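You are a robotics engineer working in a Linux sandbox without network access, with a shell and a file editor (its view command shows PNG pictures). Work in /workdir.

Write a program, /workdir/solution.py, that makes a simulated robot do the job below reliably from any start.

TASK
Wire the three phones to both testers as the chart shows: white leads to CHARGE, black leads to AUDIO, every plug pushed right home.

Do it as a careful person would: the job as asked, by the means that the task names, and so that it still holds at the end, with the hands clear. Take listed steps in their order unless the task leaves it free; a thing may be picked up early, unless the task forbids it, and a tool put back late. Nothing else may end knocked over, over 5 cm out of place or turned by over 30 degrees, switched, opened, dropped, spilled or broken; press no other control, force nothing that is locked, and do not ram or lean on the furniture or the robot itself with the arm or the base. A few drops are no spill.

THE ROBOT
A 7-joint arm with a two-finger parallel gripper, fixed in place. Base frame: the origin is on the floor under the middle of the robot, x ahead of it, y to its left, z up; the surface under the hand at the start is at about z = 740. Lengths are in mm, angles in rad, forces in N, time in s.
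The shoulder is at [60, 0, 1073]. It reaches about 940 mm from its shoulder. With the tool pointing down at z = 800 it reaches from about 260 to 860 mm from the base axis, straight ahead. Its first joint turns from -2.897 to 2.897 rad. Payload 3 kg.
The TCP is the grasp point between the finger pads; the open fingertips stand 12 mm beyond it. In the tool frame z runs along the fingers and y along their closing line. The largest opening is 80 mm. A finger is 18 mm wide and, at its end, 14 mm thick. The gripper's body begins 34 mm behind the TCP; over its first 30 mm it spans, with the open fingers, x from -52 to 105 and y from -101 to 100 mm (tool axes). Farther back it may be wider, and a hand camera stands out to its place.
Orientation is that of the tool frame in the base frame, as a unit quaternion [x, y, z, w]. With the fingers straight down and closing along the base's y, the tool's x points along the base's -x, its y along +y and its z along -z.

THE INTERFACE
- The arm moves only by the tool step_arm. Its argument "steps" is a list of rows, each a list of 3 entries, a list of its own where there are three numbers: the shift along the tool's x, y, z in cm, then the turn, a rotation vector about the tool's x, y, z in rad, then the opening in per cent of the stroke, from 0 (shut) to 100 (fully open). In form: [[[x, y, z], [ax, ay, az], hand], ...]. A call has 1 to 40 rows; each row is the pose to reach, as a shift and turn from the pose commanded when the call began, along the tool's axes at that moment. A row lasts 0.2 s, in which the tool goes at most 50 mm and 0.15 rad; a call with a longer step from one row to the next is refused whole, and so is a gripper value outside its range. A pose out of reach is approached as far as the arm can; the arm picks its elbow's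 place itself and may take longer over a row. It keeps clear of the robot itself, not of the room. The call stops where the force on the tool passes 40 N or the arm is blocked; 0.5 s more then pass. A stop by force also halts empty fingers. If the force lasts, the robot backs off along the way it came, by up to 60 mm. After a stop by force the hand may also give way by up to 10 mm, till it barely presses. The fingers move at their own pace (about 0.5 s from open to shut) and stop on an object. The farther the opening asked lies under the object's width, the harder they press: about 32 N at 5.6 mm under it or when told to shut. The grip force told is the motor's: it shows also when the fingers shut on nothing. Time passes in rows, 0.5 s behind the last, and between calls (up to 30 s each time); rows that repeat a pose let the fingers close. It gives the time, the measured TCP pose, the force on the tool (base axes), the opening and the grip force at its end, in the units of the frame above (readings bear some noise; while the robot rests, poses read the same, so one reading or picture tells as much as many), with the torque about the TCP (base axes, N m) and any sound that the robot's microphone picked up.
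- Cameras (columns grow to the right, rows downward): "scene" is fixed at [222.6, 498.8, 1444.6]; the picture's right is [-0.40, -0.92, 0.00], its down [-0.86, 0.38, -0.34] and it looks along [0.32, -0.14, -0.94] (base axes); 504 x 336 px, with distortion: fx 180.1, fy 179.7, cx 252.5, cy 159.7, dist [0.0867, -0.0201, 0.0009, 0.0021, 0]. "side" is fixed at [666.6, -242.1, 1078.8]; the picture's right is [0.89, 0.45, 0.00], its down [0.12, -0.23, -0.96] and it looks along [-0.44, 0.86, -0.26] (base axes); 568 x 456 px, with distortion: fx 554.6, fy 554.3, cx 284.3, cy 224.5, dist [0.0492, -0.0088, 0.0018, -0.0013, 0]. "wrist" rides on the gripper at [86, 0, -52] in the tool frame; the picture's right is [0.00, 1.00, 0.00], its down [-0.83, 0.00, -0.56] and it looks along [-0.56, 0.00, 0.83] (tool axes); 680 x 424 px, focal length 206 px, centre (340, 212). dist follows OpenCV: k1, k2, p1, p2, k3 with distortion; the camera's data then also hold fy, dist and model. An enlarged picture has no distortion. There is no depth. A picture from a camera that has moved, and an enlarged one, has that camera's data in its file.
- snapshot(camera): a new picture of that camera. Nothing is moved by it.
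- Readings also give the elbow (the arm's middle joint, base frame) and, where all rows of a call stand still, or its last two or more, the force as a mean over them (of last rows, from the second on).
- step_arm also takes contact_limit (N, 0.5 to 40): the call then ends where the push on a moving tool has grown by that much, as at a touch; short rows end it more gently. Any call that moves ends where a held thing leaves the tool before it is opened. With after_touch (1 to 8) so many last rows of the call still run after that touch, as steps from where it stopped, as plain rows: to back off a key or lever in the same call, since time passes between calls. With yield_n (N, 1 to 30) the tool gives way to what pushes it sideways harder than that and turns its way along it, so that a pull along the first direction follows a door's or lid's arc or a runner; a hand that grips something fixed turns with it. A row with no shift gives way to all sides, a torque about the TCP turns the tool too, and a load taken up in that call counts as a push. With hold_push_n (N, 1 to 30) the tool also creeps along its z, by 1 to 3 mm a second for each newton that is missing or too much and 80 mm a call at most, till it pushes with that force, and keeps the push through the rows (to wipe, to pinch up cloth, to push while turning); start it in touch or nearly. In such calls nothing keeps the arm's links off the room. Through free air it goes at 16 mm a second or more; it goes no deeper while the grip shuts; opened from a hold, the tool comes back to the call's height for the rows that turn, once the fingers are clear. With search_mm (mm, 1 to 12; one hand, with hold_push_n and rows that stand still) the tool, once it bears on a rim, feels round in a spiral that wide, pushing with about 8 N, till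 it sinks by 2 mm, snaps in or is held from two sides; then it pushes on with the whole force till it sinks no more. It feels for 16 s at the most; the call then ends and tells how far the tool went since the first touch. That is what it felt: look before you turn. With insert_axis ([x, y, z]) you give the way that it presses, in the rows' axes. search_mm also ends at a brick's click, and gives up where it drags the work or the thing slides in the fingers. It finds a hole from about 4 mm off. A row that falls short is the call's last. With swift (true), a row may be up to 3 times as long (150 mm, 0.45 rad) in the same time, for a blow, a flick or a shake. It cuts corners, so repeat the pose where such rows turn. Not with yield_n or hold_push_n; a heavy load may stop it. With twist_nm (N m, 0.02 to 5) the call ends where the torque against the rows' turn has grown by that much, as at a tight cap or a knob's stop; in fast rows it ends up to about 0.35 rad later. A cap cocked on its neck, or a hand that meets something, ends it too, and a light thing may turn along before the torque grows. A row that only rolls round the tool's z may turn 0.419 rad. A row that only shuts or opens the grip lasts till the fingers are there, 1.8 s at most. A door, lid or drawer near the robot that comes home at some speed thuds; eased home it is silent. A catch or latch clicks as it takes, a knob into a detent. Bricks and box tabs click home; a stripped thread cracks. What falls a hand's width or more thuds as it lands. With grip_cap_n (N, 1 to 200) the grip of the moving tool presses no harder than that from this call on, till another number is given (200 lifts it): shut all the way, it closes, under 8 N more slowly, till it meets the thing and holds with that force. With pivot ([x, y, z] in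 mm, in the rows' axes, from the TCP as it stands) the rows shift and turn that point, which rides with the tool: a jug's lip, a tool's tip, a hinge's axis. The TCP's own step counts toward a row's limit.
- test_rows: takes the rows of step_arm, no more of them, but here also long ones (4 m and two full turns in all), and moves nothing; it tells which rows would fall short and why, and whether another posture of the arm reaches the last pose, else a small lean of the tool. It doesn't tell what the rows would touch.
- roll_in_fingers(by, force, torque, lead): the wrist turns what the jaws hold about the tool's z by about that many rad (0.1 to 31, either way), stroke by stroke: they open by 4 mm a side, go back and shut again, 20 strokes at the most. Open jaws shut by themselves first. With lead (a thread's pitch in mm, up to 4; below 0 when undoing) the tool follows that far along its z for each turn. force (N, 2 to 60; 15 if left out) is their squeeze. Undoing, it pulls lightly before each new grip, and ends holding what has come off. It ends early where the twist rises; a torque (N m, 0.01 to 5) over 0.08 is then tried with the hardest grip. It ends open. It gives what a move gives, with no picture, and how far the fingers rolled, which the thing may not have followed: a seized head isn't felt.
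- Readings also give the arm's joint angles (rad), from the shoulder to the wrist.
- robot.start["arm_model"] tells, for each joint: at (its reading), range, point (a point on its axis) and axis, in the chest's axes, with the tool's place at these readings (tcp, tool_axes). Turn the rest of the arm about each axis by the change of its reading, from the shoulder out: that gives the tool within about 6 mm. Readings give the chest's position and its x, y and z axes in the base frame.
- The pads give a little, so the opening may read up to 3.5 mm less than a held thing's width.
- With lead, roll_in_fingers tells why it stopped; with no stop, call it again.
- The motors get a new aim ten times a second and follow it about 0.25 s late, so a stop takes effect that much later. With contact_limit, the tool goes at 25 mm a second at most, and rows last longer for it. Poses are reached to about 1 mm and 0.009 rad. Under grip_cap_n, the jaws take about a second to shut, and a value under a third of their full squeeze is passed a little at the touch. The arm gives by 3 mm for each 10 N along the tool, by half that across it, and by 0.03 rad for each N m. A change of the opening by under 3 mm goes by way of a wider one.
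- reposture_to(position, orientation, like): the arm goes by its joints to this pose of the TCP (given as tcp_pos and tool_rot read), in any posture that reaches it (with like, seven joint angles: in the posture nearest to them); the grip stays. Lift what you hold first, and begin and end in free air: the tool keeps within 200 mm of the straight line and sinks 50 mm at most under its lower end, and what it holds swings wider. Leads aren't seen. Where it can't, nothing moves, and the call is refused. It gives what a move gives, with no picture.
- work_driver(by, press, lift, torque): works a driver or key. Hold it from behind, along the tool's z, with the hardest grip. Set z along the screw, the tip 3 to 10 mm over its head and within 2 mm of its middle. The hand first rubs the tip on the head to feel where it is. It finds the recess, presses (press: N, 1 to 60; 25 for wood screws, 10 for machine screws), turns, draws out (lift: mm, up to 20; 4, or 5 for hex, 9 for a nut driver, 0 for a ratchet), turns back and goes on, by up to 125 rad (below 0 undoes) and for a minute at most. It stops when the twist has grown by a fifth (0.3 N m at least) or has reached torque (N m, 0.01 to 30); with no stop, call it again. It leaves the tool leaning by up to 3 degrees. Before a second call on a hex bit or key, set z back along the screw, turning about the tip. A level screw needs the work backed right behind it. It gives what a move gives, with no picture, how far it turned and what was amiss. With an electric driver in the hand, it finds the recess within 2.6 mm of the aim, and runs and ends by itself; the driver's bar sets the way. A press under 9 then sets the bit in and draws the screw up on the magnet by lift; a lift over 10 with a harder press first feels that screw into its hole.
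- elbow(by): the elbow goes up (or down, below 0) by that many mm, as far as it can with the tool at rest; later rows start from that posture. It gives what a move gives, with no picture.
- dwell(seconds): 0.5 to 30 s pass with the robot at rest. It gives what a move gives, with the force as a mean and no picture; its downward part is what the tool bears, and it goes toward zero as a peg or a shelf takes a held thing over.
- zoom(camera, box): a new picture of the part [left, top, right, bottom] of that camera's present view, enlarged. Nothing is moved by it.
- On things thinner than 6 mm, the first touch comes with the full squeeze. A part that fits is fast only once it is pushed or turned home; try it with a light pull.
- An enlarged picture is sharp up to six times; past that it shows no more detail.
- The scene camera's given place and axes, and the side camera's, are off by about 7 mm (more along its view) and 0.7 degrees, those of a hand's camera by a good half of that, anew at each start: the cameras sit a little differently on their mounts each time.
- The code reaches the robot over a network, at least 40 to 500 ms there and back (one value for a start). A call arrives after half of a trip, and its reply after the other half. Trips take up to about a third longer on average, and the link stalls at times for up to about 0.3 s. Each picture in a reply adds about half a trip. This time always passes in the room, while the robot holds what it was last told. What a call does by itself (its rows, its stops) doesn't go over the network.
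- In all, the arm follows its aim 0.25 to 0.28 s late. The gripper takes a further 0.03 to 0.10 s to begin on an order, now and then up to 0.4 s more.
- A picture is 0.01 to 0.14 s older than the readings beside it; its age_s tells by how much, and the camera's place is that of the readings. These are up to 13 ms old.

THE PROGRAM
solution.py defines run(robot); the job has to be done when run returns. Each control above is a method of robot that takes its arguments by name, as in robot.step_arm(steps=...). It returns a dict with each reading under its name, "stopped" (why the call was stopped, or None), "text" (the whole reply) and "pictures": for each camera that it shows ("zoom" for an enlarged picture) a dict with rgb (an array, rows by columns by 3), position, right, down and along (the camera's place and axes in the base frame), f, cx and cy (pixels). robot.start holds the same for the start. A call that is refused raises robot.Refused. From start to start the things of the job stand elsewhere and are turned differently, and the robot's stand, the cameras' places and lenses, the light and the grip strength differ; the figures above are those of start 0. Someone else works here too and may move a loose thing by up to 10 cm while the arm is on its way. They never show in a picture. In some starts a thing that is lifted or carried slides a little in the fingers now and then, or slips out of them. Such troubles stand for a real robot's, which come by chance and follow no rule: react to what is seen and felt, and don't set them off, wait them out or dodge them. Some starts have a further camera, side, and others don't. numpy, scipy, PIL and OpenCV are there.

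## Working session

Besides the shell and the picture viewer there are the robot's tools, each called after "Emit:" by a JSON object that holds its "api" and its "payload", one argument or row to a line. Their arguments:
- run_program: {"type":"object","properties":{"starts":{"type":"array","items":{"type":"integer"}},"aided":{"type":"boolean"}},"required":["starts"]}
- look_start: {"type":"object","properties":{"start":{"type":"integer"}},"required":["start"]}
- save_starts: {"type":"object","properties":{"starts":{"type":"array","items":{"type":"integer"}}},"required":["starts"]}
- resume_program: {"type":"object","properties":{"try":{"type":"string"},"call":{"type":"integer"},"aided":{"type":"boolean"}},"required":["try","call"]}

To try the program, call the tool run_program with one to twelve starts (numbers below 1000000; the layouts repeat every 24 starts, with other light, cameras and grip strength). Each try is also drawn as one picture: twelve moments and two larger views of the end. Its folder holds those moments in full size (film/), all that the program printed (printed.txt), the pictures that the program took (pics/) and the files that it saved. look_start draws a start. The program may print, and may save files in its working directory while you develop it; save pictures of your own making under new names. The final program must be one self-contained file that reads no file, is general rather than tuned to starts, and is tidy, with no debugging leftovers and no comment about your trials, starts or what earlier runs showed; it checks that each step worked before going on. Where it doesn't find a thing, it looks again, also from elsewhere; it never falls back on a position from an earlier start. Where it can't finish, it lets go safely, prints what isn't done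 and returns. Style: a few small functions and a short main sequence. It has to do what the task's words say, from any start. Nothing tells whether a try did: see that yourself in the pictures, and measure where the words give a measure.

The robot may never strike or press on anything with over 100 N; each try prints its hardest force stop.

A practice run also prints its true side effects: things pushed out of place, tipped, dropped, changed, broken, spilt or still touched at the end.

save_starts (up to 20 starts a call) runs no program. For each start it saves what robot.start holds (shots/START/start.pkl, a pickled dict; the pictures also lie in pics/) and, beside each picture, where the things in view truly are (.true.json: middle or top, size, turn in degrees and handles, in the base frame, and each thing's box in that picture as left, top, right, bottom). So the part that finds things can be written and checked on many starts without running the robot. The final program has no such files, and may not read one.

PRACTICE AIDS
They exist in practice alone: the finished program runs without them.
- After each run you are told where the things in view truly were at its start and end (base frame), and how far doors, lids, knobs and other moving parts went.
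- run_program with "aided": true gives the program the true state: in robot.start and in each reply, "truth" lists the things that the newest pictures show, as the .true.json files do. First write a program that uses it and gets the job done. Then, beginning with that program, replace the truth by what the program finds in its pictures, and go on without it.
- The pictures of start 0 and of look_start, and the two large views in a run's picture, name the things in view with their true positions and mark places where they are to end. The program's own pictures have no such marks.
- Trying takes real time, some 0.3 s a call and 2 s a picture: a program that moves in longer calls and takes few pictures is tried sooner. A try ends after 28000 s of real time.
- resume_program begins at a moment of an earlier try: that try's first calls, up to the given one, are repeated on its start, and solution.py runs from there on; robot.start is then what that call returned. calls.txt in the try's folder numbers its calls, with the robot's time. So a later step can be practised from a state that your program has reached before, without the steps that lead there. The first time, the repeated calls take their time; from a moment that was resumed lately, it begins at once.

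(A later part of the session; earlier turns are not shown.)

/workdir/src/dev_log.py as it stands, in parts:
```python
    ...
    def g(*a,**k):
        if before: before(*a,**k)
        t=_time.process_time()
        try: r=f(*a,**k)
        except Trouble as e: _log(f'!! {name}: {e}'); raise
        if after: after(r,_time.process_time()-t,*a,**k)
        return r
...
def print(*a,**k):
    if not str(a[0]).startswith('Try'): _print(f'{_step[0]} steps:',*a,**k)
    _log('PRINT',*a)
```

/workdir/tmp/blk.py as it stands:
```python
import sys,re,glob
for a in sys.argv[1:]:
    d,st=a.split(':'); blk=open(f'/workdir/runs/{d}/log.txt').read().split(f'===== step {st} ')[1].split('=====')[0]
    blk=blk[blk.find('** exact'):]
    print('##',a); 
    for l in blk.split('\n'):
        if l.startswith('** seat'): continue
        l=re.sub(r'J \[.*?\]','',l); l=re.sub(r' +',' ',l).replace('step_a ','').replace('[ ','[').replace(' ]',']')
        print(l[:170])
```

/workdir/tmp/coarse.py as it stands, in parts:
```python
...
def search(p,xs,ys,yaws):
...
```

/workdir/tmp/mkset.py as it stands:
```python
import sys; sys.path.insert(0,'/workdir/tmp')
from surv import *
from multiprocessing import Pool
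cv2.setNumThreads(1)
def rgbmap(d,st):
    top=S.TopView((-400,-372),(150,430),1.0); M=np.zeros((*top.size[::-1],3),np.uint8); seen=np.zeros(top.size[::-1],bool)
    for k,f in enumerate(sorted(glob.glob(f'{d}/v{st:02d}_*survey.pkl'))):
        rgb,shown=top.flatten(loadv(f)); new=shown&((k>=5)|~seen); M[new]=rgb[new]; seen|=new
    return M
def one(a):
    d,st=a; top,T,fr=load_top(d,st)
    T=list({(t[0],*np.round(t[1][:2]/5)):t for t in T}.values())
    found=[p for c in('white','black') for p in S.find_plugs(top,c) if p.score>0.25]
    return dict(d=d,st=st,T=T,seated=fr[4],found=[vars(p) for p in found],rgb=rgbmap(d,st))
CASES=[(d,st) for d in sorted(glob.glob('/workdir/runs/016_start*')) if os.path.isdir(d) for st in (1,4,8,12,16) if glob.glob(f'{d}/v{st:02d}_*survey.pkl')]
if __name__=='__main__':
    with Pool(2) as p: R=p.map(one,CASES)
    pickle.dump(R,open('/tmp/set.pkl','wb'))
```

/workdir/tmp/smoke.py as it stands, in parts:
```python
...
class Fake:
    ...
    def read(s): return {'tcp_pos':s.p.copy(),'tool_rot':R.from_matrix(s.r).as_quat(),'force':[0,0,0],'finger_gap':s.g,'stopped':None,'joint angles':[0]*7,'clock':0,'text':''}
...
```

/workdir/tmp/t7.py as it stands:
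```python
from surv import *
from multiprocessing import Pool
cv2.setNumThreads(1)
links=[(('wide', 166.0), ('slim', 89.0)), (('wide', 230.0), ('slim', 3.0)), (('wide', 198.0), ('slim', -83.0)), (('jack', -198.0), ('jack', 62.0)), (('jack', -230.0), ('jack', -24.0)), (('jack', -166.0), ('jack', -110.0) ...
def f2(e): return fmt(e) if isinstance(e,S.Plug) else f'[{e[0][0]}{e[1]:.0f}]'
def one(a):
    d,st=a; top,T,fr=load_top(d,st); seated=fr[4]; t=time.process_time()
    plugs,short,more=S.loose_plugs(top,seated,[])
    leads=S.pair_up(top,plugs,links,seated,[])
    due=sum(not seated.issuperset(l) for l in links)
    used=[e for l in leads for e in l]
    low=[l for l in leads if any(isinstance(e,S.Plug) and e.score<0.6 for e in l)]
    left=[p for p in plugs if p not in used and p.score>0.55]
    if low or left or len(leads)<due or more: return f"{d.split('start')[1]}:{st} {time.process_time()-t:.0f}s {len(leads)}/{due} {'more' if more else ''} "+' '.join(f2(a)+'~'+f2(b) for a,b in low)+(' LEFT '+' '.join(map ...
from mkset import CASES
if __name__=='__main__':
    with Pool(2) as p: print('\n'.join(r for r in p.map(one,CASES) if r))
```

```bash
cd /workdir/tmp && python steps.py '022_start*' | cut -c1-210 | sed 's/\(\[[a-z0-9-]*\]None \)\1\1/\1/g'
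```

```text
##### 022_start96 14 steps ['PRINT All twelve plugs are home.']
7 s(-73,234,37|91)>[s-83] x96 CABLE sk0.15 c1 
10 w(-135,257,69|94)>[w230] x99 PLUG sk0.60 e-4,8 c16 
##### 022_start98 13 steps ['PRINT All twelve plugs are home.']
7 s(-30,234,-11|90)>[s3] x100 CABLE  
8 j(-93,-132,-11|87)>[j-110] x93 S S 
##### 022_start100 15 steps ['PRINT All twelve plugs are home.']
11 s(-22,273,26|99)>[s-83] x100 CABLE  
13 j(-153,-96,-56|34)>[j-24] ODD x37@z7.1 
14 j(-14,-15,-41|55)>[j-24] x56 CABLE e12,8  
15 j(-120,6,-88|87)>[j-24] x84 sk-0.45  S S (12 seats)
##### 022_start103 16 steps ['PRINT All twelve plugs are home.']
9 j(-28,-142,41|85)>[j-110] x97 CABLE sk-0.45 e-12,12  !the lead is caught, or has slipped o 
12 j(-23,-158,17|72)>[j62] x73@z6.9 CABLE sk-0.30 c2 
13 j(-60,-217,-9|89)>[j62] x84 sk0.45 e8,16 c1 S S 
14 DRAW [j62] POP S 
15 [j-230]0.9 j(-94,-159,-62|69)>[j-198] x70@z7.1 sk0.60 e-12,-12 c2 STOP !the fingers shut to 0.0 mm (11 seats)
16 j(-77,-165,-48|43)>[j-198] x55@z8.5 sk0.30 e-12,-8 c6 S S [j-198]5.5 [j-198]14.9 [j-198]3.8 PUSH (15 seats)
##### 022_start105 16 steps ['PRINT All twelve plugs are home.']
2 s(-88,14,2|99)>[s3] x100 PLUG c8 
8 j(-71,-65,-38|97)>[j-230] x97 S S 
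9 j(-21,7,-28|57)>[j-24] x76 CABLE e-4,8  
12 s(1,276,6|73)>[s-83] x99 CABLE  
15 DRAW [j-166] POP 
16 j(-63,-41,4|94)>[j-110] x93 e-12,0  [j-110]1.7 PUSH [j-110]2.2 PUSH [j-110]2.3 PUSH [j-110]2.8 (26 seats)
##### 022_start106 36 steps ["PRINT Not done: these sockets are still empty: [('wide', 166.0), ('slim', 89.0)]"]
8 s(-106,101,11|100)>[s-83] x100 CABLE e-20,8  !the lead is caught, or has slipped o 
9 s(-99,91,-9|70)>[s-83] x96 sk0.60 e-4,12 c4 S S S pushed True False  [s-83]None 
10 s(-23,47,60|97)>[s-83] x96 CABLE sk0.15 e16,-28  
11 THUD s(-80,-55,43|85)>[s-83] x63@z9.1 e8,4  S S S pushed True False  [s-83]None 
12 DRAW [w198] POP 
13 [w230]1.3 PUSH [s3]2.6 PUSH [s3]1.1 [s-83]None [j-24]1.0 s(-102,-131,-11|64)>[s-83] x68@z9.3 sk0.60 e20,-12 c13 !the fingers shut to 7.4 mm (12 seats)
16 [s-83]None s(-60,-95,24|48)>[s-83] x31@z12.9 (10 seats)
17 DRAW [w198] POP 
18 [s3]3.0 [s3]2.9 PUSH [s-83]None s(-59,-99,0|87)>[s-83] x53@z10.5 e8,16  S S S pushed True False  [s-83]None (15 seats)
19 EXTRA [s-83]None s(-25,-77,47|83)>[s-83] x69@z10.6 !the plug cannot be reached (10 seats)
20 EXTRA [s-83]None s(-23,-78,37|81)>[s-83] x69@z10.6 !the plug cannot be reached (10 seats)
21 [s-83]None s(-37,-61,-54|78)>[s-83] x83@z27.1 PLUG sk0.60 e-12,-16  !the lead is caught, or has slipped o (10 seats)
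22 DRAW [w198] POP 
23 [s3]1.4 PUSH [s-83]None [j-24]1.3 PUSH s(-64,-46,-60|96)>[s-83] x82@z14.1 PLUG sk-0.60 e-4,-12 c2 !the fingers shut to 0.0 mm (12 seats)
27 s(-6,221,11|48)>[s89] ODD x34@z30.0 
28 s(-14,-70,17|38)>[s89] ODD x27 
29 [s-83]3.9 w(-82,-157,-11|41)>[w166] ODD x75 (11 seats)
30 s(-6,220,9|44)>[s89] ODD x34@z30.1 
31 s(-87,-155,-13|37)>[s89] ODD x67@z14.9 PLUG sk0.60 e-8,12 c1 !the fingers shut to 7.1 mm 
32 s(-18,-72,41|36)>[s89] ODD x16 
33 s(-14,-71,17|35)>[s89] ODD x28 
34 [s-83]5.4 s(-77,-163,-19|39)>[s89] ODD x73 e-28,-52  !the fingers shut to 0.0 mm (11 seats)
35 s(-68,-125,15|37)>[s89] ODD x28 
36 s(-11,-67,24|38)>[s89] ODD x22@z14.2 
##### 022_start108 36 steps ["PRINT Not done: these sockets are still empty: [('wide', 166.0)]"]
6 j(-51,-221,-34|95)>[j-198] x88 !the fingers shut to 7.9 mm 
7 j(-52,-221,-37|93)>[j-198] x92 !the fingers shut to 8.0 mm 
8 j(-54,-223,-39|94)>[j-198] x97 PLUG sk0.15  
15 DRAW [s89] POP S 
17 !no plug was found for the empty sock (11 seats)
19 w(-177,78,114|35)>[w166] ODD x26 
20 DRAW [s89] POP 
23 !no plug was found for the empty sock 
24 w(-73,27,-23|45)>[w166] x54@z10.1 sk-0.60 e-28,0  !the fingers shut to 8.3 mm 
25 DRAW [s89] POP S 
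26 [s89]1.7 PUSH !no plug was found for the empty sock (12 seats)
27 EXTRA !no plug was found for the empty sock (11 seats)
29 EXTRA !no plug was found for the empty sock (11 seats)
30 EXTRA DRAW [s89] POP S (11 seats)
31 EXTRA [s89]2.4 PUSH !no plug was found for the empty sock (12 seats)
33 EXTRA !no plug was found for the empty sock (11 seats)
34 EXTRA !no plug was found for the empty sock (11 seats)
35 EXTRA DRAW [s89] POP (11 seats)
36 EXTRA [s89]2.2 PUSH [s89]1.2 !no plug was found for the empty sock (12 seats)
##### 022_start110 36 steps ["PRINT Not done: these sockets are still empty: [('wide', 230.0), ('slim', 3.0)]"]
10 w(-34,96,52|68)>[w230] x85 CABLE e0,-4  
11 j(58,-332,-34|94)>[j-198] x93 CABLE  
12 j(-46,-303,-45|77)>[j-198] ODD x86 sk0.45  
13 j(-11,-248,-2|77)>[j62] ODD x91 CABLE e0,-4  
14 j(-44,-282,-11|60)>[j62] ODD x92 
15 DRAW [s3] POP 
17 !no plug was found for the empty sock (11 seats)
18 !no plug was found for the empty sock 
20 EXTRA DRAW [s3] POP S S pushed True False  [s3]None (14 seats)
21 [s3]None [j62]0.9 s(-160,-3,-65|70)>[s3] ODD x72@z10.0 e-4,-12  !the fingers shut to 6.7 mm (13 seats)
22 s(-162,-2,-65|85)>[s3] ODD x75@z8.5 e-20,-4  !the fingers shut to 7.0 mm 
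23 s(-165,-1,-66|84)>[s3] ODD x74 PLUG sk0.30 e-24,-4  !the fingers came down on something 
24 w(-140,11,-48|87)>[w230] ODD x72 sk-0.60 e-24,-28 c21 !the fingers shut to 7.2 mm 
25 w(-149,16,-60|67)>[w230] ODD x72 
26 s(-150,15,-60|72)>[s3] ODD x71 CABLE sk-0.30 c7 
27 s(-208,23,-101|83)>[s3] ODD x66@z8.6 PLUG sk-0.60 e0,-16  !the fingers shut to 7.3 mm 
28 s(-212,25,-114|73)>[s3] ODD x58@z10.7 PLUG sk-0.60 e-16,12  !the fingers shut to 7.0 mm 
29 s(-213,27,-118|54)>[s3] ODD x50@z10.7 
30 s(-127,101,26|36)>[s3] ODD x27@z13.5 
31 [w198]1.5 PUSH [s3]None [s-83]1.3 PUSH !no plug was found for the empty sock (15 seats)
32 s(-213,27,-118|55)>[s3] ODD x49@z10.7 e-20,8 c9 !the fingers shut to 6.9 mm 
33 s(-214,26,-116|77)>[s3] ODD x50@z10.7 
34 s(-144,71,-10|36)>[s3] ODD x34 
35 [s3]None !no plug was found for the empty sock (13 seats)
36 s(-214,26,-116|59)>[s3] ODD x50@z10.8 e-16,16 c9 !the fingers shut to 6.7 mm 
##### 022_start113 13 steps ['PRINT All twelve plugs are home.']
12 DRAW [s89] POP 
##### 022_start115 36 steps ["PRINT Not done: these sockets are still empty: [('slim', -83.0)]"]
5 s(-35,153,-19|98)>[s89] x100 CABLE sk0.60 e-12,-16  !the lead is caught, or has slipped o 
12 s(-36,172,0|54)>[s-83] x92 CABLE sk-1.05 e-20,-4 c22 
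13 s(-83,155,-26|64)>[s-83] x91 PLUG e20,-28 c2 
14 s(-77,222,7|56)>[s-83] x59@z7.7 e8,8  S S S pushed True False  [s-83]None 
15 w(-33,208,34|88)>[w198] ODD x83 sk-0.60 e-12,32  S S S pushed True False  [w198]None [w198]None [w198]8.4 PUSH 
16 w(-6,206,-33|56)>[w198] ODD x23 
17 w(-22,225,112|52)>[w198] ODD x18@z25.8 
18 [w230]3.5 [w230]3.1 [w230]3.3 PUSH [w198]None [w198]None [w198]6.7 PUSH [s-83]None s(-6,210,-11|54)>[s-83] ODD x67@z16.4 (19 seats)
19 w(-4,209,-19|50)>[w198] ODD x74 !the plug cannot be reached 
20 s(-9,202,-45|50)>[s-83] ODD x23 
21 s(-7,213,0|53)>[s-83] ODD x63@z18.5 CABLE e-4,-24 c20 !the fingers shut to 0.0 mm 
22 w(-8,213,-9|67)>[w198] ODD x80@z11.5 !the plug cannot be reached 
23 w(-8,208,-26|55)>[w198] ODD x27 
24 [w198]None [s-83]None w(-8,213,-2|72)>[w198] ODD x64@z13.5 (16 seats)
25 w(-7,213,-11|59)>[w198] ODD x78@z12.1 !the plug cannot be reached 
26 w(-8,210,-21|56)>[w198] ODD x39@z9.3 
27 w(-8,214,0|73)>[w198] ODD x62@z13.5 
28 [w198]None [s-83]None !no plug was found for the empty sock (16 seats)
29 w(-8,209,-21|55)>[w198] ODD x29 
30 w(-8,213,-2|72)>[w198] ODD x65@z13.5 
31 s(-13,213,7|65)>[s-83] ODD x66@z15.0 CABLE e-8,20  
32 w(-48,176,-37|57)>[w198] ODD x77@z7.8 PLUG e4,12  
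33 w(-56,240,-9|84)>[w198] ODD x99 e0,12  S S S pushed False False  !the plug did not go in 
34 w(-78,198,-23|79)>[w198] ODD x91 e-8,8  STOP !the fingers came down on something 
35 w(-66,241,5|84)>[w198] ODD x100 sk0.60  S 
##### 022_start117 12 steps ['PRINT All twelve plugs are home.']
12 j(-11,-283,-19|69)>[j62] x93 sk0.30  [w198]1.0 (12 seats)
##### 022_start118 16 steps ['PRINT All twelve plugs are home.']
7 w(71,332,26|84)>[w198] x100 CABLE e-8,-4  
8 w(-30,306,-19|61)>[w198] x95 CABLE e8,0  
11 j(-81,-159,-23|89)>[j-198] x92 c13 !the fingers came down on something 
13 j(-74,-163,-9|95)>[j-166] x98 sk0.45  S S 
15 j(2,-278,-13|80)>[j62] x94@z6.5 CABLE  
16 j(-56,-307,-43|82)>[j62] x93 sk0.30  [w166]1.1 PUSH (13 seats)
```

```bash
cd /workdir/tmp && for s in 106:8 106:9 106:11 115:14 115:15; do python blk.py 022_start$s | cut -c1-190; done
```

```text
## 022_start106:8
** exact 0.8s s(-106,100,10|100) [-105.5 100.4] z 2.8 p 0 TRUE slim front [-106.1 101.3] z3.0 h10 tilt90
** hold 0.6s cable [-199. 132. 12.] h68 lean 0.0 skew 0.00 w3.3 entry [-20. 8.] clutter 0
253 t433 n11 pos [-220.4 141.3 64.9] h68 F [0.6 1.6 -1.2] gap 0.2 
254 t436 n10 contact=8 pos [-199.7 131.8 21.9] h68 F [1.1 0.3 0.7] gap 0.2 
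255 t438 n3 pos [-199.6 131.8 22.] h68 F [0.3 0.1 -0.] gap 10.0 
256 t441 n8 contact=3 pos [-198.3 132. 12.4] h68 F [-0.4 0.2 0.3] gap 10.0 touch 
257 t442 n1 pos [-198.2 132.1 12.4] h68 F [0.4 -0.7 -0.3] gap 10.0 
258 t444 n5 pos [-198.2 132.1 12.5] h68 F [0.2 -0.1 -0.] gap 2.1 
** gripped gap 2.1 above 0.0 
** set_aside s(-106,100,10|100)
260 t446 n2 pos [-198. 132.5 23.] h68 F [-0.4 0.5 0.5] gap 2.1 
261 t448 n11 contact=8 pos [-213.2 139.8 23.7] h68 F [4.5 -0.1 0.1] gap 2.2 touch 
262 t450 n5 contact=3 pos [-212.9 140.1 18.2] h68 F [4.3 -0.4 1.] gap 2.2 
!! carry: the lead is caught, or has slipped out
!! set_aside: the lead is caught, or has slipped out
PRINT Trying again: the lead is caught, or has slipped out
263 t452 n3 pos [-211.9 140. 18.6] h68 F [0.5 0.2 0.2] gap 6.4 
264 t453 n3 pos [-219.2 140.1 32.5] h68 F [-0.6 -0.1 0.3] gap 6.4 
265 t454 n1 pos [-219.2 140.3 32.5] h68 F [0.1 0. -0.2] gap 35.7 
266 t462 n19 contact=6 pos [-218.5 140.7 219.] h68 F [-0.4 0.4 -0.8] gap 35.7 

## 022_start106:9
** exact 0.7s s(-99,91,-11|96) [-98.8 90.7] z 2.7 p 0 TRUE slim front [-99.1 91.6] z3.0 h-11 tilt90
** hold 0.3s SQUARE [-113. 93. 14.] h23 lean 0.0 skew 0.60 w26.9 entry [-4. 12.] clutter 4
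277 t480 n5 pos [-116.8 107.6 64.1] h23 F [-0.7 -0.7 -0.2] gap 0.0 
278 t483 n9 contact=8 pos [-113. 93.3 22.7] h23 F [-0.1 -0.4 0.4] gap 0.0 
279 t484 n3 pos [-113. 93.2 22.8] h23 F [0.1 0. 0.2] gap 34.0 
280 t486 n6 contact=3 pos [-114. 93.1 12.5] h23 F [-0.5 -0.1 -0.1] gap 34.0 
281 t487 n1 pos [-113.9 93.2 12.8] h23 F [0. -0. 0.2] gap 34.0 
282 t489 n5 pos [-114. 93.1 12.8] h23 F [-0.2 0.2 0.3] gap 10.9 
** gripped gap 10.9 above -0.7 TRUE slim front [-90.2 104.3] z5.0 h27 tilt92
284 t491 n2 pos [-113.8 93.1 22.9] h23 F [0.2 -0.2 0.4] gap 10.9 
285 t503 n16 contact=8 pos [-54.5 -81.7 61.5] h-0 F [0.8 -0.4 -0.6] gap 10.9 
286 t505 n6 contact=6 pos [-32.1 -81.9 43.9] h0 F [-0.9 -0.1 0.3] gap 11.0 touch 
** ready: [s-83] front at [-16.7 1.1 -1.] TRUE slim front [-5.6 -81.7] z36.0 h-0 tilt96
288 t507 n12 contact=5 pos [-31.9 -82.3 43.6] h0 F [-1.6 0. -0.7] gap 11.0 touch 
289 t508 n1 pos [-32.8 -82.9 45.] h0 F [0.2 0.6 0.] gap 11.0 
290 t513 n4 hold_pu=10 search_=4.0 insert_=[-1. -0. -0.] pos [-25.4 -82.4 45.7] h0 F [-6.5 -0. -0.5] gap 11.1 STOP stopped in row 4: it sank and bears again, or is held f
 TEXT mean force: [-4.6, -4.63, -0.54] | the tool went since the first touch: [4.5, 4.7, 2.0] | stopped in row 4: it sank and bears again, or is held from two sides; the 
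291 t515 n13 contact=9.5 pos [-23.4 -82.7 45.2] h0 F [-0.5 -0.4 1.3] gap 11.1 touch 
292 t516 n1 pos [-24. -82.6 46.] h-0 F [0.1 -0. 0.2] gap 11.1 
293 t517 n1 pos [-25. -82.6 46.2] h-0 F [-0.2 0.4 0.7] gap 11.1 
294 t522 n4 hold_pu=10 search_=5.0 insert_=[-1. -0. -0.] pos [-8.3 -81.4 52.1] h0 F [-5.3 -0.3 2.8] gap 11.1 STOP stopped in row 4: it sank and bears again, or is held fr
 TEXT mean force: [-3.53, -3.92, 2.84] | the tool went since the first touch: [5.4, 6.5, 5.2] | stopped in row 4: it sank and bears again, or is held from two sides; the 
295 t523 n6 contact=14.7 pos [-8.1 -81.9 52.3] h0 F [-1.1 1. 0.3] gap 11.1 touch 
296 t524 n1 pos [-7.7 -82.1 52.3] h0 F [-1.9 0.5 0.5] gap 11.1 
297 t525 n1 pos [-7.8 -82.4 52.4] h0 F [-0. -0.1 0.1] gap 11.1 
298 t534 n4 hold_pu=10 search_=6.0 insert_=[-1. -0. -0.] pos [17.8 -80.8 59.] h0 F [-6. -0.1 1.8] gap 11.1 STOP stopped in row 4: it sank and bears again, or is held from
 TEXT mean force: [-4.23, -4.32, 1.83] | the tool went since the first touch: [17.1, 19.4, 6.7] | stopped in row 4: it sank and bears again, or is held from two sides; th
299 t536 n6 contact=18.0 pos [17.9 -80.6 58.1] h0 F [-0.6 0.3 1.4] gap 11.1 touch 
300 t537 n1 pos [18. -80.3 58.3] h0 F [-1.3 -0.7 1.3] gap 11.1 
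** pushed True False [32.8 2.6 12.6]
301 t539 n3 pos [17.9 -80.3 58.4] h1 F [-1.3 -0.1 0.3] gap 15.4 
302 t540 n3 pos [13.2 -81.4 74.7] h1 F [-0.2 0.5 -0.6] gap 15.1 
303 t541 n1 pos [13.2 -81.2 74.6] h1 F [0.1 0.1 0.2] gap 35.4 
304 t543 n3 contact=6 pos [13.3 -81. 99.1] h1 F [0.3 0.1 0.1] gap 35.4 
305 t545 n5 pos [56.6 -83. 183.5] h0 F [0.4 0.2 0.5] gap 0.0 
307 t546 n3 pos [58.3 -42.5 182.4] h0 F [0.1 0.5 -0.1] gap 0.0 
309 t548 n4 pos [56.5 -125.9 183.4] h0 F [0. -0.6 0.] gap 0.0 
PRINT Trying again: the plug did not stay in
311 t550 n3 pos [56.5 -125.8 183.3] h0 F [-0.1 0.1 -0.2] gap 3.9 
312 t552 n3 pos [52.5 -124. 199.2] h0 F [-0.5 -1.2 0.3] gap 3.9 
313 t553 n1 pos [52.5 -123.9 198.9] h0 F [0.4 0.1 0.2] gap 35.0 
314 t554 n3 contact=6 pos [52.9 -122.4 219.6] h0 F [-0.1 -0.6 -0.1] gap 35.0 

## 022_start106:11
** exact 0.8s s(-81,-54,35|63) [-81.1 -54.2] z 9.1 p 0 TRUE slim front [-79.3 -55.5] z9.0 h23 tilt64
** hold 0.1s SQUARE [-93. -62. 18.] h35 lean 0.0 skew 0.00 w12.0 entry [8. 4.] clutter 0
359 t644 n7 pos [-84.4 -59.8 64.9] h35 F [0.8 0.1 1.3] gap 0.0 
360 t647 n8 contact=8 pos [-91.3 -63.4 28.4] h35 F [-0.1 -0.1 0.] gap 0.0 
361 t649 n3 pos [-91.3 -63.3 28.5] h35 F [-0.1 0.2 -0.2] gap 19.0 
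362 t650 n3 pos [-92.4 -62.3 28.3] h35 F [0. 0.3 -0.2] gap 19.0 
363 t652 n6 contact=3 pos [-92.8 -61.9 18.2] h35 F [-0.1 -0.6 0.7] gap 19.0 
364 t653 n1 pos [-92.8 -62. 18.3] h35 F [-0.2 -0.4 0.3] gap 19.0 
365 t655 n5 pos [-92.8 -61.9 18.2] h35 F [0.2 -0. 0.] gap 11.4 
** gripped gap 11.4 above 0.1 TRUE slim front [-83.6 -58.1] z10.0 h24 tilt64
367 t657 n2 pos [-93.1 -61.5 28.4] h35 F [-0.6 0.4 0.1] gap 11.4 
368 t662 n11 contact=8 pos [-52. -83. 62.2] h0 F [0.5 -0.2 -0.3] gap 11.4 
369 t664 n6 contact=6 pos [-27.2 -82.4 43.] h0 F [0.4 0.1 -0.6] gap 11.4 
370 t665 n3 pos [-27.3 -82.6 43.1] h0 F [0. 0. -0.2] gap 11.4 
371 t667 n3 pos [-26.5 -83.6 44.3] h-0 F [0.4 0.2 -0.1] gap 11.4 
372 t668 n3 pos [-27. -82.9 44.1] h0 F [0.3 -0.2 0.1] gap 11.4 
** ready: [s-83] front at [-13. 0. -0.] TRUE slim front [-17.1 -85.2] z36.0 h-11 tilt64
374 t670 n10 contact=5 pos [-20.2 -82.5 45.] h0 F [-0.5 -0.2 0.8] gap 11.4 touch 
375 t671 n1 pos [-20.8 -83.2 45.] h0 F [-0.5 0.4 -0.1] gap 11.4 
376 t677 n4 hold_pu=10 search_=4.0 insert_=[-1. -0. 0.] pos [-13.8 -81.6 50.5] h0 F [-7.5 -0.1 3.4] gap 11.4 STOP stopped in row 4: it sank and bears again, or is held fr
 TEXT mean force: [-5.18, -5.39, 3.43] | the tool went since the first touch: [3.7, 5.5, 5.5] | stopped in row 4: it sank and bears again, or is held from two sides; the 
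377 t679 n7 contact=8.5 pos [-13.6 -81.5 50.6] h0 F [-3.7 -0.6 1.] gap 11.4 touch 
378 t680 n1 pos [-13.6 -81.6 50.6] h0 F [-3.7 1.1 1.2] gap 11.4 
379 t681 n1 pos [-13.6 -81.6 50.6] h0 F [-1.8 0.9 2.8] gap 11.4 
380 t689 n4 hold_pu=10 search_=5.0 insert_=[-1. -0. -0.] pos [-2.8 -80.8 59.4] h1 F [-7.1 0.2 2.] gap 0.0 STOP stopped in row 4: the held thing left the tool; the command
 TEXT mean force: [-5.14, -4.9, 2.03] | the tool went since the first touch: [6.8, 8.0, 8.9] | stopped in row 4: the held thing left the tool; the commanded pose is now t
381 t691 n6 contact=12.9 pos [6.4 -81.4 59.] h1 F [0.1 0.3 0.3] gap 0.0 
382 t692 n1 pos [6.3 -81.4 59.] h1 F [-0. 0.2 -0.2] gap 0.0 
383 t693 n1 pos [6.3 -81.4 59.] h1 F [-0.2 0.6 -0.3] gap 0.0 
384 t706 n4 hold_pu=10 search_=6.0 insert_=[-1. -0. -0.1] pos [85.6 -81.7 59.4] h1 F [-0.7 -0. 1.] gap 0.0 
 TEXT mean force: [-0.43, -0.5, 1.03]
385 t708 n6 contact=23.3 pos [95.2 -81.6 59.7] h1 F [-0.1 -0.2 0.2] gap 0.0 
386 t708 n1 pos [95.2 -81.6 59.9] h1 F [0.1 -0.1 0.] gap 0.0 
** pushed True False [108.6 1.2 14.9]
387 t710 n3 pos [95.3 -81.6 59.9] h1 F [0.2 -0.2 0.] gap 4.2 
388 t711 n3 pos [89.3 -81.3 74.9] h1 F [-0.6 0.7 -0.4] gap 4.2 
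389 t713 n1 pos [89.3 -80.9 75.4] h1 F [0.1 -0.1 -0.1] gap 35.0 
390 t714 n3 contact=6 pos [90.1 -81.6 100.5] h1 F [1.3 0.4 0.5] gap 35.0 
391 t716 n5 pos [58.1 -82.9 182.2] h0 F [-0.4 0.2 0.2] gap 0.0 
393 t718 n3 pos [57.9 -42.6 182.7] h-0 F [-0.4 0.9 -0.4] gap 0.0 
395 t720 n4 pos [58.4 -124.4 182.8] h-0 F [0.4 -0.6 -0.] gap 0.0 
PRINT Trying again: the plug did not stay in
397 t722 n3 pos [58.4 -124.3 182.9] h-0 F [-0. 0.1 0.1] gap 3.8 
398 t723 n3 pos [51.2 -123. 199.3] h-0 F [-0.4 0.6 0.8] gap 3.8 
399 t724 n1 pos [51.4 -122.8 199.6] h-0 F [0.1 -0. 0.1] gap 35.0 
400 t726 n3 contact=6 pos [51.2 -122.8 219.9] h-0 F [-0.9 -0.9 -1.] gap 35.0 

## 022_start115:14
** exact 0.8s s(-80,222,21|59) [-80.1 221.9] z 7.7 p 0 TRUE slim front [-82. 224.7] z9.0 h37 tilt68
** hold 0.1s SQUARE [-93. 217. 17.] h21 lean 0.0 skew 0.00 w12.0 entry [8. 8.] clutter 0
458 t903 n5 pos [-86.3 224.9 65.7] h21 F [0.7 -0. 0.7] gap 0.1 
459 t906 n8 contact=8 pos [-93.4 217. 26.5] h21 F [-0.4 0.1 0.4] gap 0.1 
460 t908 n3 pos [-93.4 217. 26.4] h21 F [0.1 -0.2 0.1] gap 19.0 
461 t910 n6 contact=3 pos [-93.8 216.6 16.7] h21 F [0.1 -0.6 0.] gap 19.0 
462 t911 n1 pos [-93.8 216.6 16.9] h21 F [0.3 -0.2 -0.2] gap 19.0 
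463 t913 n5 pos [-93.8 216.6 16.8] h21 F [-0.3 -0. -0.2] gap 9.9 
** gripped gap 9.9 above 0.1 TRUE slim front [-83. 224.3] z9.0 h39 tilt74
465 t915 n2 pos [-93.8 216.7 26.1] h21 F [0.8 -0.6 -0.4] gap 9.9 
466 t930 n20 contact=8 pos [-57.3 -64.9 72.9] h1 F [-0.8 -0.4 0.6] gap 9.9 
467 t932 n2 contact=8 pos [-55.2 -83.2 63.3] h0 F [-0.3 0.7 -0.1] gap 9.9 
468 t934 n6 contact=6 pos [-28.2 -83.7 43.3] h0 F [-0.4 0.4 -0.5] gap 9.9 
469 t936 n3 pos [-28.3 -83.8 43.1] h0 F [-0.4 0.4 -0.2] gap 9.9 
470 t937 n3 pos [-28.9 -82.5 44.2] h-0 F [-0.3 0.6 -0.] gap 9.9 
471 t938 n3 pos [-28.1 -82.9 43.7] h-0 F [-0.1 0.3 -0.1] gap 9.8 
** ready: [s-83] front at [-13.3 0. -0.4] TRUE slim front [-14.7 -78.9] z37.0 h19 tilt74
473 t941 n10 contact=5 pos [-22.1 -82.2 44.9] h-0 F [-1.1 0.2 0.7] gap 9.8 touch 
474 t942 n1 pos [-22.7 -83. 44.9] h-0 F [-0.5 0.4 -0.1] gap 9.8 
475 t957 n4 hold_pu=10 search_=4.0 insert_=[-1. 0. 0.] pos [-16.8 -80.6 54.7] h0 F [-7.6 -0.2 1.2] gap 6.0 
 TEXT mean force: [-5.22, -5.56, 1.15] | the tool went since the first touch: [0.1, 2.6, 9.4]
476 t959 n8 contact=8.4 pos [-16.8 -80.8 55.2] h0 F [-3.7 0.7 1.9] gap 6.0 touch 
477 t960 n1 pos [-16.9 -81.1 55.] h0 F [-4.2 1.6 0.5] gap 6.0 
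478 t961 n1 pos [-17.3 -81.6 55.1] h0 F [-0.2 -0.2 0.4] gap 6.0 
479 t967 n4 hold_pu=10 search_=5.0 insert_=[-1. -0. -0.] pos [7.8 -80.6 57.] h0 F [-5.2 0.3 1.5] gap 6.0 STOP stopped in row 4: it sank and bears again, or is held from t
 TEXT mean force: [-3.85, -3.46, 1.46] | the tool went since the first touch: [16.5, 18.0, 2.3] | stopped in row 4: it sank and bears again, or is held from two sides; th
480 t968 n6 contact=14.8 pos [7.8 -80.6 57.2] h0 F [-2.7 0.7 1.] gap 6.0 touch 
481 t970 n1 pos [7.8 -80.6 57.2] h0 F [-1.1 -0.1 0.5] gap 6.0 
482 t970 n1 pos [6.8 -81.3 57.1] h0 F [0.5 0.4 0.4] gap 6.0 
483 t979 n4 hold_pu=10 search_=6.0 insert_=[-1. -0. -0.] pos [16.2 -78.5 62.5] h-0 F [-7.6 0.2 2.4] gap 6.0 STOP stopped in row 4: it sank and bears again, or is held fro
 TEXT mean force: [-5.53, -5.25, 2.45] | the tool went since the first touch: [4.0, 7.6, 5.3] | stopped in row 4: it sank and bears again, or is held from two sides; the 
484 t981 n6 contact=16.4 pos [24.9 -78.3 62.5] h-0 F [-0.1 0. -1.1] gap 6.0 
485 t982 n1 pos [25.4 -78.7 62.6] h-0 F [0.2 0.8 -0.2] gap 6.0 
** pushed True False [39.8 3.8 17.9]
486 t984 n3 pos [25.4 -78.7 62.6] h-0 F [0.2 -0.1 0.2] gap 10.0 
487 t985 n3 pos [19. -78.7 78.2] h-0 F [-0. -0.4 0.2] gap 10.0 
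488 t987 n1 pos [19.2 -78.7 78.1] h-0 F [0.2 0.1 0.1] gap 35.0 
489 t988 n3 contact=6 pos [20.1 -77.7 99.] h-0 F [-0.4 -0.8 0.1] gap 35.0 
490 t990 n5 pos [54.9 -84.1 183.] h0 F [-0.1 -0. 0.1] gap 0.1 
492 t992 n3 pos [56.1 -42.8 183.4] h0 F [0.2 0.4 0.1] gap 0.1 
494 t994 n4 pos [56.6 -122.8 186.4] h0 F [0. -0.5 0.] gap 0.1 
PRINT Trying again: the plug did not stay in
496 t997 n3 pos [56.5 -122.9 186.4] h0 F [0.3 0.1 0.] gap 3.9 
497 t998 n3 pos [51.5 -122.3 200.4] h0 F [0.2 -0.1 -0.2] gap 3.9 
498 t1000 n1 pos [51.4 -122.1 199.1] h0 F [-0. -0. 0.1] gap 35.1 
499 t1001 n3 contact=6 pos [50.6 -123.1 220.7] h0 F [1.1 -0.3 0.8] gap 35.1 

## 022_start115:15
** exact 0.9s w(-33,208,34|83) [-33.2 207.8] z 2.8 p 0 TRUE wide front [-33.1 207.3] z4.0 h33 tilt90
** hold 0.4s SQUARE [-47. 200. 15.] h0 lean 0.3 skew -0.60 w31.7 entry [-12. 32.] clutter 0
514 t1031 n6 pos [-61. 232.3 62.2] h0 F [0.5 0.5 0.8] gap 0.0 
515 t1035 n11 contact=8 pos [-48.2 200.3 23.4] h0 F [-0.4 0.2 -0.1] gap 0.0 
516 t1037 n3 pos [-48.2 200.7 23.5] h0 F [-0.1 0.8 -0.1] gap 38.5 
517 t1038 n3 pos [-46.7 200. 25.2] h-0 F [-0.8 1.2 -0.7] gap 38.5 
518 t1040 n6 contact=3 pos [-47. 199.4 16.8] h-0 F [0.8 0.3 1.4] gap 38.5 
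519 t1041 n1 pos [-47.1 199.4 16.8] h-0 F [0. 1.6 1.5] gap 38.5 
520 t1044 n5 pos [-47.7 198.5 18.1] h-0 F [-0.9 -0.5 3.] gap 15.0 
** gripped gap 15.0 above 2.9 TRUE wide front [-29.1 199.2] z4.0 h1 tilt90
522 t1045 n2 pos [-47.7 199. 25.2] h-0 F [-1.5 -0.5 -2.] gap 15.0 
523 t1051 n9 contact=8 pos [-56.4 197.8 67.9] h-0 F [0.2 -0.1 0.5] gap 15.0 
524 t1054 n6 contact=6 pos [-31.6 196.5 49.7] h-0 F [0.3 -0.8 0.3] gap 15.0 
525 t1055 n3 pos [-31.8 196.7 49.9] h-0 F [0. -0.1 -0.] gap 15.0 
526 t1056 n3 pos [-31.2 197.8 49.] h-0 F [-0.2 -0.1 -0.] gap 15.0 
527 t1058 n3 pos [-32. 198. 49.6] h0 F [-0.1 -0.5 0.1] gap 15.0 
** ready: [w198] front at [-15. 0.1 0.5] TRUE wide front [-15. 197.5] z32.0 h-0 tilt71
529 t1060 n11 contact=5 pos [-24.8 198.9 49.8] h0 F [-1.7 -0.4 0.7] gap 15.0 touch 
530 t1062 n1 pos [-24.8 198.9 49.7] h0 F [0.7 1.3 0.5] gap 15.0 
531 t1067 n4 hold_pu=10 search_=4.0 insert_=[-1. -0. 0.3] pos [-11.1 198. 52.2] h-0 F [-6.1 -0.4 1.4] gap 15.0 STOP stopped in row 4: it sank and bears again, or is held 
 TEXT mean force: [-4.04, -4.57, 1.41] | the tool went since the first touch: [10.1, 8.7, 2.4] | stopped in row 4: it sank and bears again, or is held from two sides; the
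532 t1069 n6 contact=9.9 pos [-11.1 198. 52.3] h-0 F [0.1 0.1 0.4] gap 15.0 touch 
533 t1070 n1 pos [-11.1 198. 52.2] h-0 F [-0. -0.1 -0.1] gap 15.0 
534 t1071 n1 pos [-11.2 198.1 52.2] h-0 F [-0.4 -0.2 -0.4] gap 15.0 
535 t1088 n4 hold_pu=10 search_=5.0 insert_=[-1. 0. 0.3] pos [-11.2 202.9 57.1] h-0 F [-7.9 -0.4 0.4] gap 14.5 
 TEXT mean force: [-5.29, -5.91, 0.36] | the tool went since the first touch: [-3.4, 3.5, 5.1]
536 t1090 n6 contact=12.1 pos [-11.3 202.3 58.1] h-0 F [-2.1 0.2 0.] gap 14.6 touch 
537 t1091 n1 pos [-11.2 202.3 59.] h0 F [-2.2 -0. -0.5] gap 14.6 
538 t1092 n1 pos [-12. 203.3 60.4] h0 F [0.2 0.5 0.1] gap 14.6 
539 t1110 n4 hold_pu=10 search_=6.0 insert_=[-1. 0. 0.3] pos [-11.2 203.1 66.3] h0 F [-8.1 0.1 0.3] gap 14.5 
 TEXT mean force: [-5.77, -5.64, 0.31] | the tool went since the first touch: [0.2, -0.2, 6.3]
540 t1112 n6 contact=15.9 pos [-11.1 201.6 66.6] h-0 F [-7. -0.4 2.2] gap 14.6 touch 
541 t1113 n1 pos [-11.5 200.5 65.5] h-0 F [-0.5 0.1 0.] gap 14.6 
** pushed True False [4.9 1.9 15.7]
542 t1114 n3 pos [-12. 200.7 65.5] h-0 F [-0.2 0.1 0.2] gap 19.0 
543 t1116 n3 pos [-18.3 202.1 81.8] h0 F [1. 0.3 0.6] gap 19.0 
544 t1117 n1 pos [-18.3 201.9 81.5] h-0 F [0. -0.2 0.] gap 34.9 
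545 t1119 n2 contact=6 pos [-17.2 202. 100.5] h-0 F [0.3 -0.1 -0.1] gap 34.9 
546 t1121 n5 pos [54.9 199.4 179.4] h-0 F [0.1 -0.2 0.3] gap 0.0 
548 t1123 n3 pos [53.6 239. 177.5] h-0 F [0. 0.5 0.5] gap 0.0 
550 t1125 n4 pos [54.5 160. 182.] h-0 F [-0.1 -0.4 -0.] gap 0.0 
** push again [w198] 8.4
552 t1128 n8 pos [-45.6 195.8 54.] h-0 F [-0.2 0.1 -0.7] gap 14.1 
553 t1129 n3 pos [-43.6 198. 55.4] h0 F [0. 0.2 0.2] gap 14.1 
554 t1132 n6 contact=3 pos [-41.7 198.1 44.2] h0 F [-0.1 0.1 0.1] gap 14.1 
555 t1134 n5 pos [-41.7 198. 44.3] h0 F [0. -0. 0.1] gap 0.0 
556 t1135 n3 pos [-41.7 198. 44.3] h0 F [-0.1 -0.1 0.] gap 4.2 
557 t1136 n3 pos [-47.7 198.3 60.7] h0 F [-0.6 -0.6 0.1] gap 4.2 
558 t1138 n1 pos [-47.5 198.2 60.6] h0 F [-0. 0.2 0.] gap 35.1 
559 t1140 n5 contact=6 pos [-48.2 197.9 99.5] h0 F [-0.7 -0.1 -0.4] gap 35.1 
PRINT Trying again: the plug did not stay in
560 t1142 n3 pos [-52.6 197.7 116.5] h0 F [0.8 -0.3 0.5] gap 35.1 
561 t1143 n1 pos [-52.4 197.8 116.6] h0 F [0.2 0.2 -0.1] gap 35.1 
562 t1148 n11 contact=6 pos [-50.8 197.3 220.6] h0 F [-0.2 -0.5 -0.3] gap 35.1 
```

```bash
cd /workdir/tmp && cat gv.py; cat sv2.py; python gv.py 022_start106:8:grip 022_start106:9:grip 022_start106:9:held 022_start106:11:grip 022_start106:11:held 022_start115:14:grip 022_start115:14:held 022_start115:15:grip 022_start115:15:held
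```

```text
import sys; sys.path.insert(0,'/workdir/tmp')
from lib import *
ims=[]
for a in sys.argv[1:]:
    d,st,tag=a.split(':')[:3]; fs=sorted(glob.glob(f'/workdir/runs/{d}/v{int(st):02d}_*{tag}.pkl'))
    for f in fs[:int(a.split(':')[3]) if a.count(':')>2 else 1]:
        im=loadv(f).rgb.copy(); cv2.putText(im,a,(5,20),0,0.6,(255,0,255),2); ims.append(im)
tile(ims,3,'/tmp/a.png',0.7)
from t7 import *
from mkset import rgbmap
def draw(a):
    d,st=a; top,T,fr=load_top(d,st); seated=fr[4]; M=rgbmap(d,st)
    plugs,short,more=S.loose_plugs(top,seated,[])
    M=np.ascontiguousarray(M.transpose(1,0,2)[::-1,::-1]); px=lambda p:(int(429-p[1]),int(149-p[0]))
    for p in plugs:
        cv2.arrowedLine(M,px(p.behind(-14)),px(p.behind(-30)),(255,0,0),1,tipLength=0.4); cv2.putText(M,f'{p.kind[0]}{p.score*100:.0f}',px(p.behind(-34)),0,0.4,(0,0,255),1)
    for n,c,h,t in T: cv2.circle(M,px(c),2,(0,255,0),-1)
    cv2.putText(M,f"{d.split('start')[1]}:{st} "+' '.join(map(f2,seated)),(5,80),0,0.45,(255,255,255),1)
    return M[60:490]
if __name__=='__main__':
    C=[(f'/workdir/runs/{sys.argv[1]}_start'+a.split(':')[0],int(a.split(':')[1])) for a in sys.argv[2:]]
    with Pool(2) as p: tile(p.map(draw,C),2,'/tmp/a.png')
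```

View /tmp/a.png

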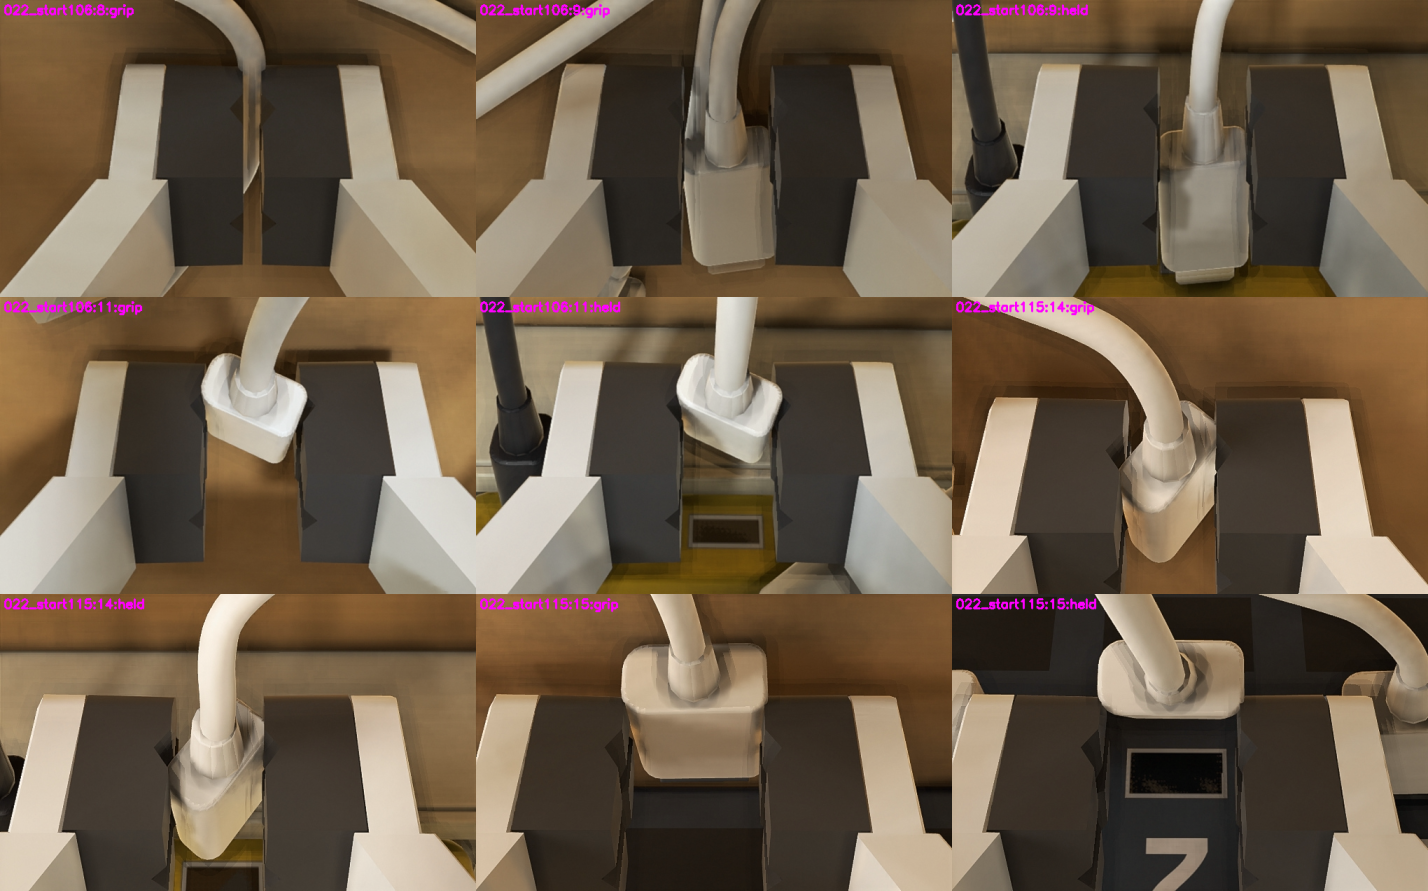

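```bash
cd /workdir/tmp && cat lib.py | head -40; cat > ih0.py <<'E'
import sys,re,glob,numpy as np,pickle
out=[]
for d in sorted(glob.glob('/workdir/runs/01[6-9]_start*')+glob.glob('/workdir/runs/02[1-9]_start*')):
    if not glob.glob(d+'/log.txt'): continue
    for blk in open(d+'/log.txt').read().split('===== step ')[1:]:
        n=int(blk.split()[0]); L=blk.split('\n')
        r=[i for i,l in enumerate(L) if l.startswith('** ready')]
        if not r or 'draw out' in blk: continue
        m=re.search(r'ready: \[(\w)(-?\d+)\] front at \[(.*?)\]\s+TRUE (\w+) front \[(.*?)\] z(\S+) h(\S+) tilt(\S+)',L[r[0]])
        if not m: continue
        after=L[r[0]:]; e=np.array(m[3].split(),float); t=np.array(m[5].split(),float)
        res='S'*sum('search_' in l and 'TEXT' not in l for l in after)+(' NOTIN' if any('pushed' in l and 'True True' not in l for l in after) else '')
        sk=re.search(r'skew (\S+)',blk); g=re.search(r'gripped gap (\S+) above (\S+)',blk)
        out.append((d.split('/')[-1],n,m[1],t[0]-e[0],t[1]-float(m[2])-e[1],float(m[6])-35-e[2],float(m[7]),float(m[8])-90,float(sk[1]),float(g[1]),float(g[2]),res))
pickle.dump(out,open('ih.pkl','wb'))
for k in 'wsj':
    R=[o for o in out if o[2]==k]; A=np.array([o[3:8] for o in R])
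    print(k,len(R)); print(np.percentile(A,[2,16,50,84,98],axis=0).round(1))
    for o in R:
        if abs(o[3])>3 or abs(o[7])>6 or abs(o[6])>5 or 'SS' in o[-1] and k!='j' or 'NOT' in o[-1]: print('  %s:%d %s dx%.1f dy%.1f dz%.1f h%.0f pitch%.0f sk%.2f gap%.1f ab%.1f %s'%o)
E
python ih0.py
```

```text
import sys,pickle,glob,os,numpy as np,cv2,time
from PIL import Image
sys.path.insert(0,'/workdir')
import types
S=types.ModuleType('S'); sys.modules['S']=S
for f in sorted(glob.glob('/workdir/'+os.environ.get('SRC','src')+'/[0-9]*.py')): exec(compile(open(f).read(),f,'exec'),S.__dict__)
np.set_printoptions(precision=2, suppress=True, linewidth=170)
def load(name):
    d=pickle.load(open(name+'.pkl','rb')); v=S.View.__new__(S.View)
    v.rgb=np.array(Image.open(name+'.png').convert('RGB')); v.picture=d['picture']; v.f=d['picture']['f']; v.centre=np.array([d['picture']['cx'],d['picture']['cy']]); v.eye=d['eye']; v.axes=d['axes']; v.extra=d
    return v
def gathered():
    out={}
    for d in sorted(glob.glob('/workdir/runs/01[123]_start*')):
        if os.path.exists(d+'/s_r4.pkl'): out[int(d.split('start')[1])]=d
    return dict(sorted(out.items()))
def up(im): return np.ascontiguousarray(im[::-1,::-1])
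def tile(ims,cols,out,sc=1):
    ims=[cv2.resize(i,None,fx=sc,fy=sc,interpolation=cv2.INTER_AREA if sc<1 else cv2.INTER_CUBIC) for i in ims]
    h=max(i.shape[0] for i in ims); w=max(i.shape[1] for i in ims); rows=(len(ims)+cols-1)//cols
    M=np.zeros((rows*h,cols*w,3),np.uint8)
    for k,i in enumerate(ims): M[k//cols*h:k//cols*h+i.shape[0],k%cols*w:k%cols*w+i.shape[1]]=i if i.ndim==3 else i[...,None]
    Image.fromarray(M).save(out)
def loadv(name):
    d=pickle.load(open(name,'rb')); v=S.View.__new__(S.View)
    v.rgb=cv2.imdecode(d['rgb'],1); v.picture=d['picture']; v.f=d['picture']['f']; v.centre=np.array([d['picture']['cx'],d['picture']['cy']]); v.eye=d['eye']; v.axes=d['axes']; v.extra=d; v.name=name
    return vTraceback (most recent call last):
  File "/workdir/tmp/ih0.py", line 14, in <module>
    out.append((d.split('/')[-1],n,m[1],t[0]-e[0],t[1]-float(m[2])-e[1],float(m[6])-35-e[2],float(m[7]),float(m[8])-90,float(sk[1]),float(g[1]),float(g[2]),res))
                                                                                                                             ~~^^^
TypeError: 'NoneType' object is not subscriptable
```

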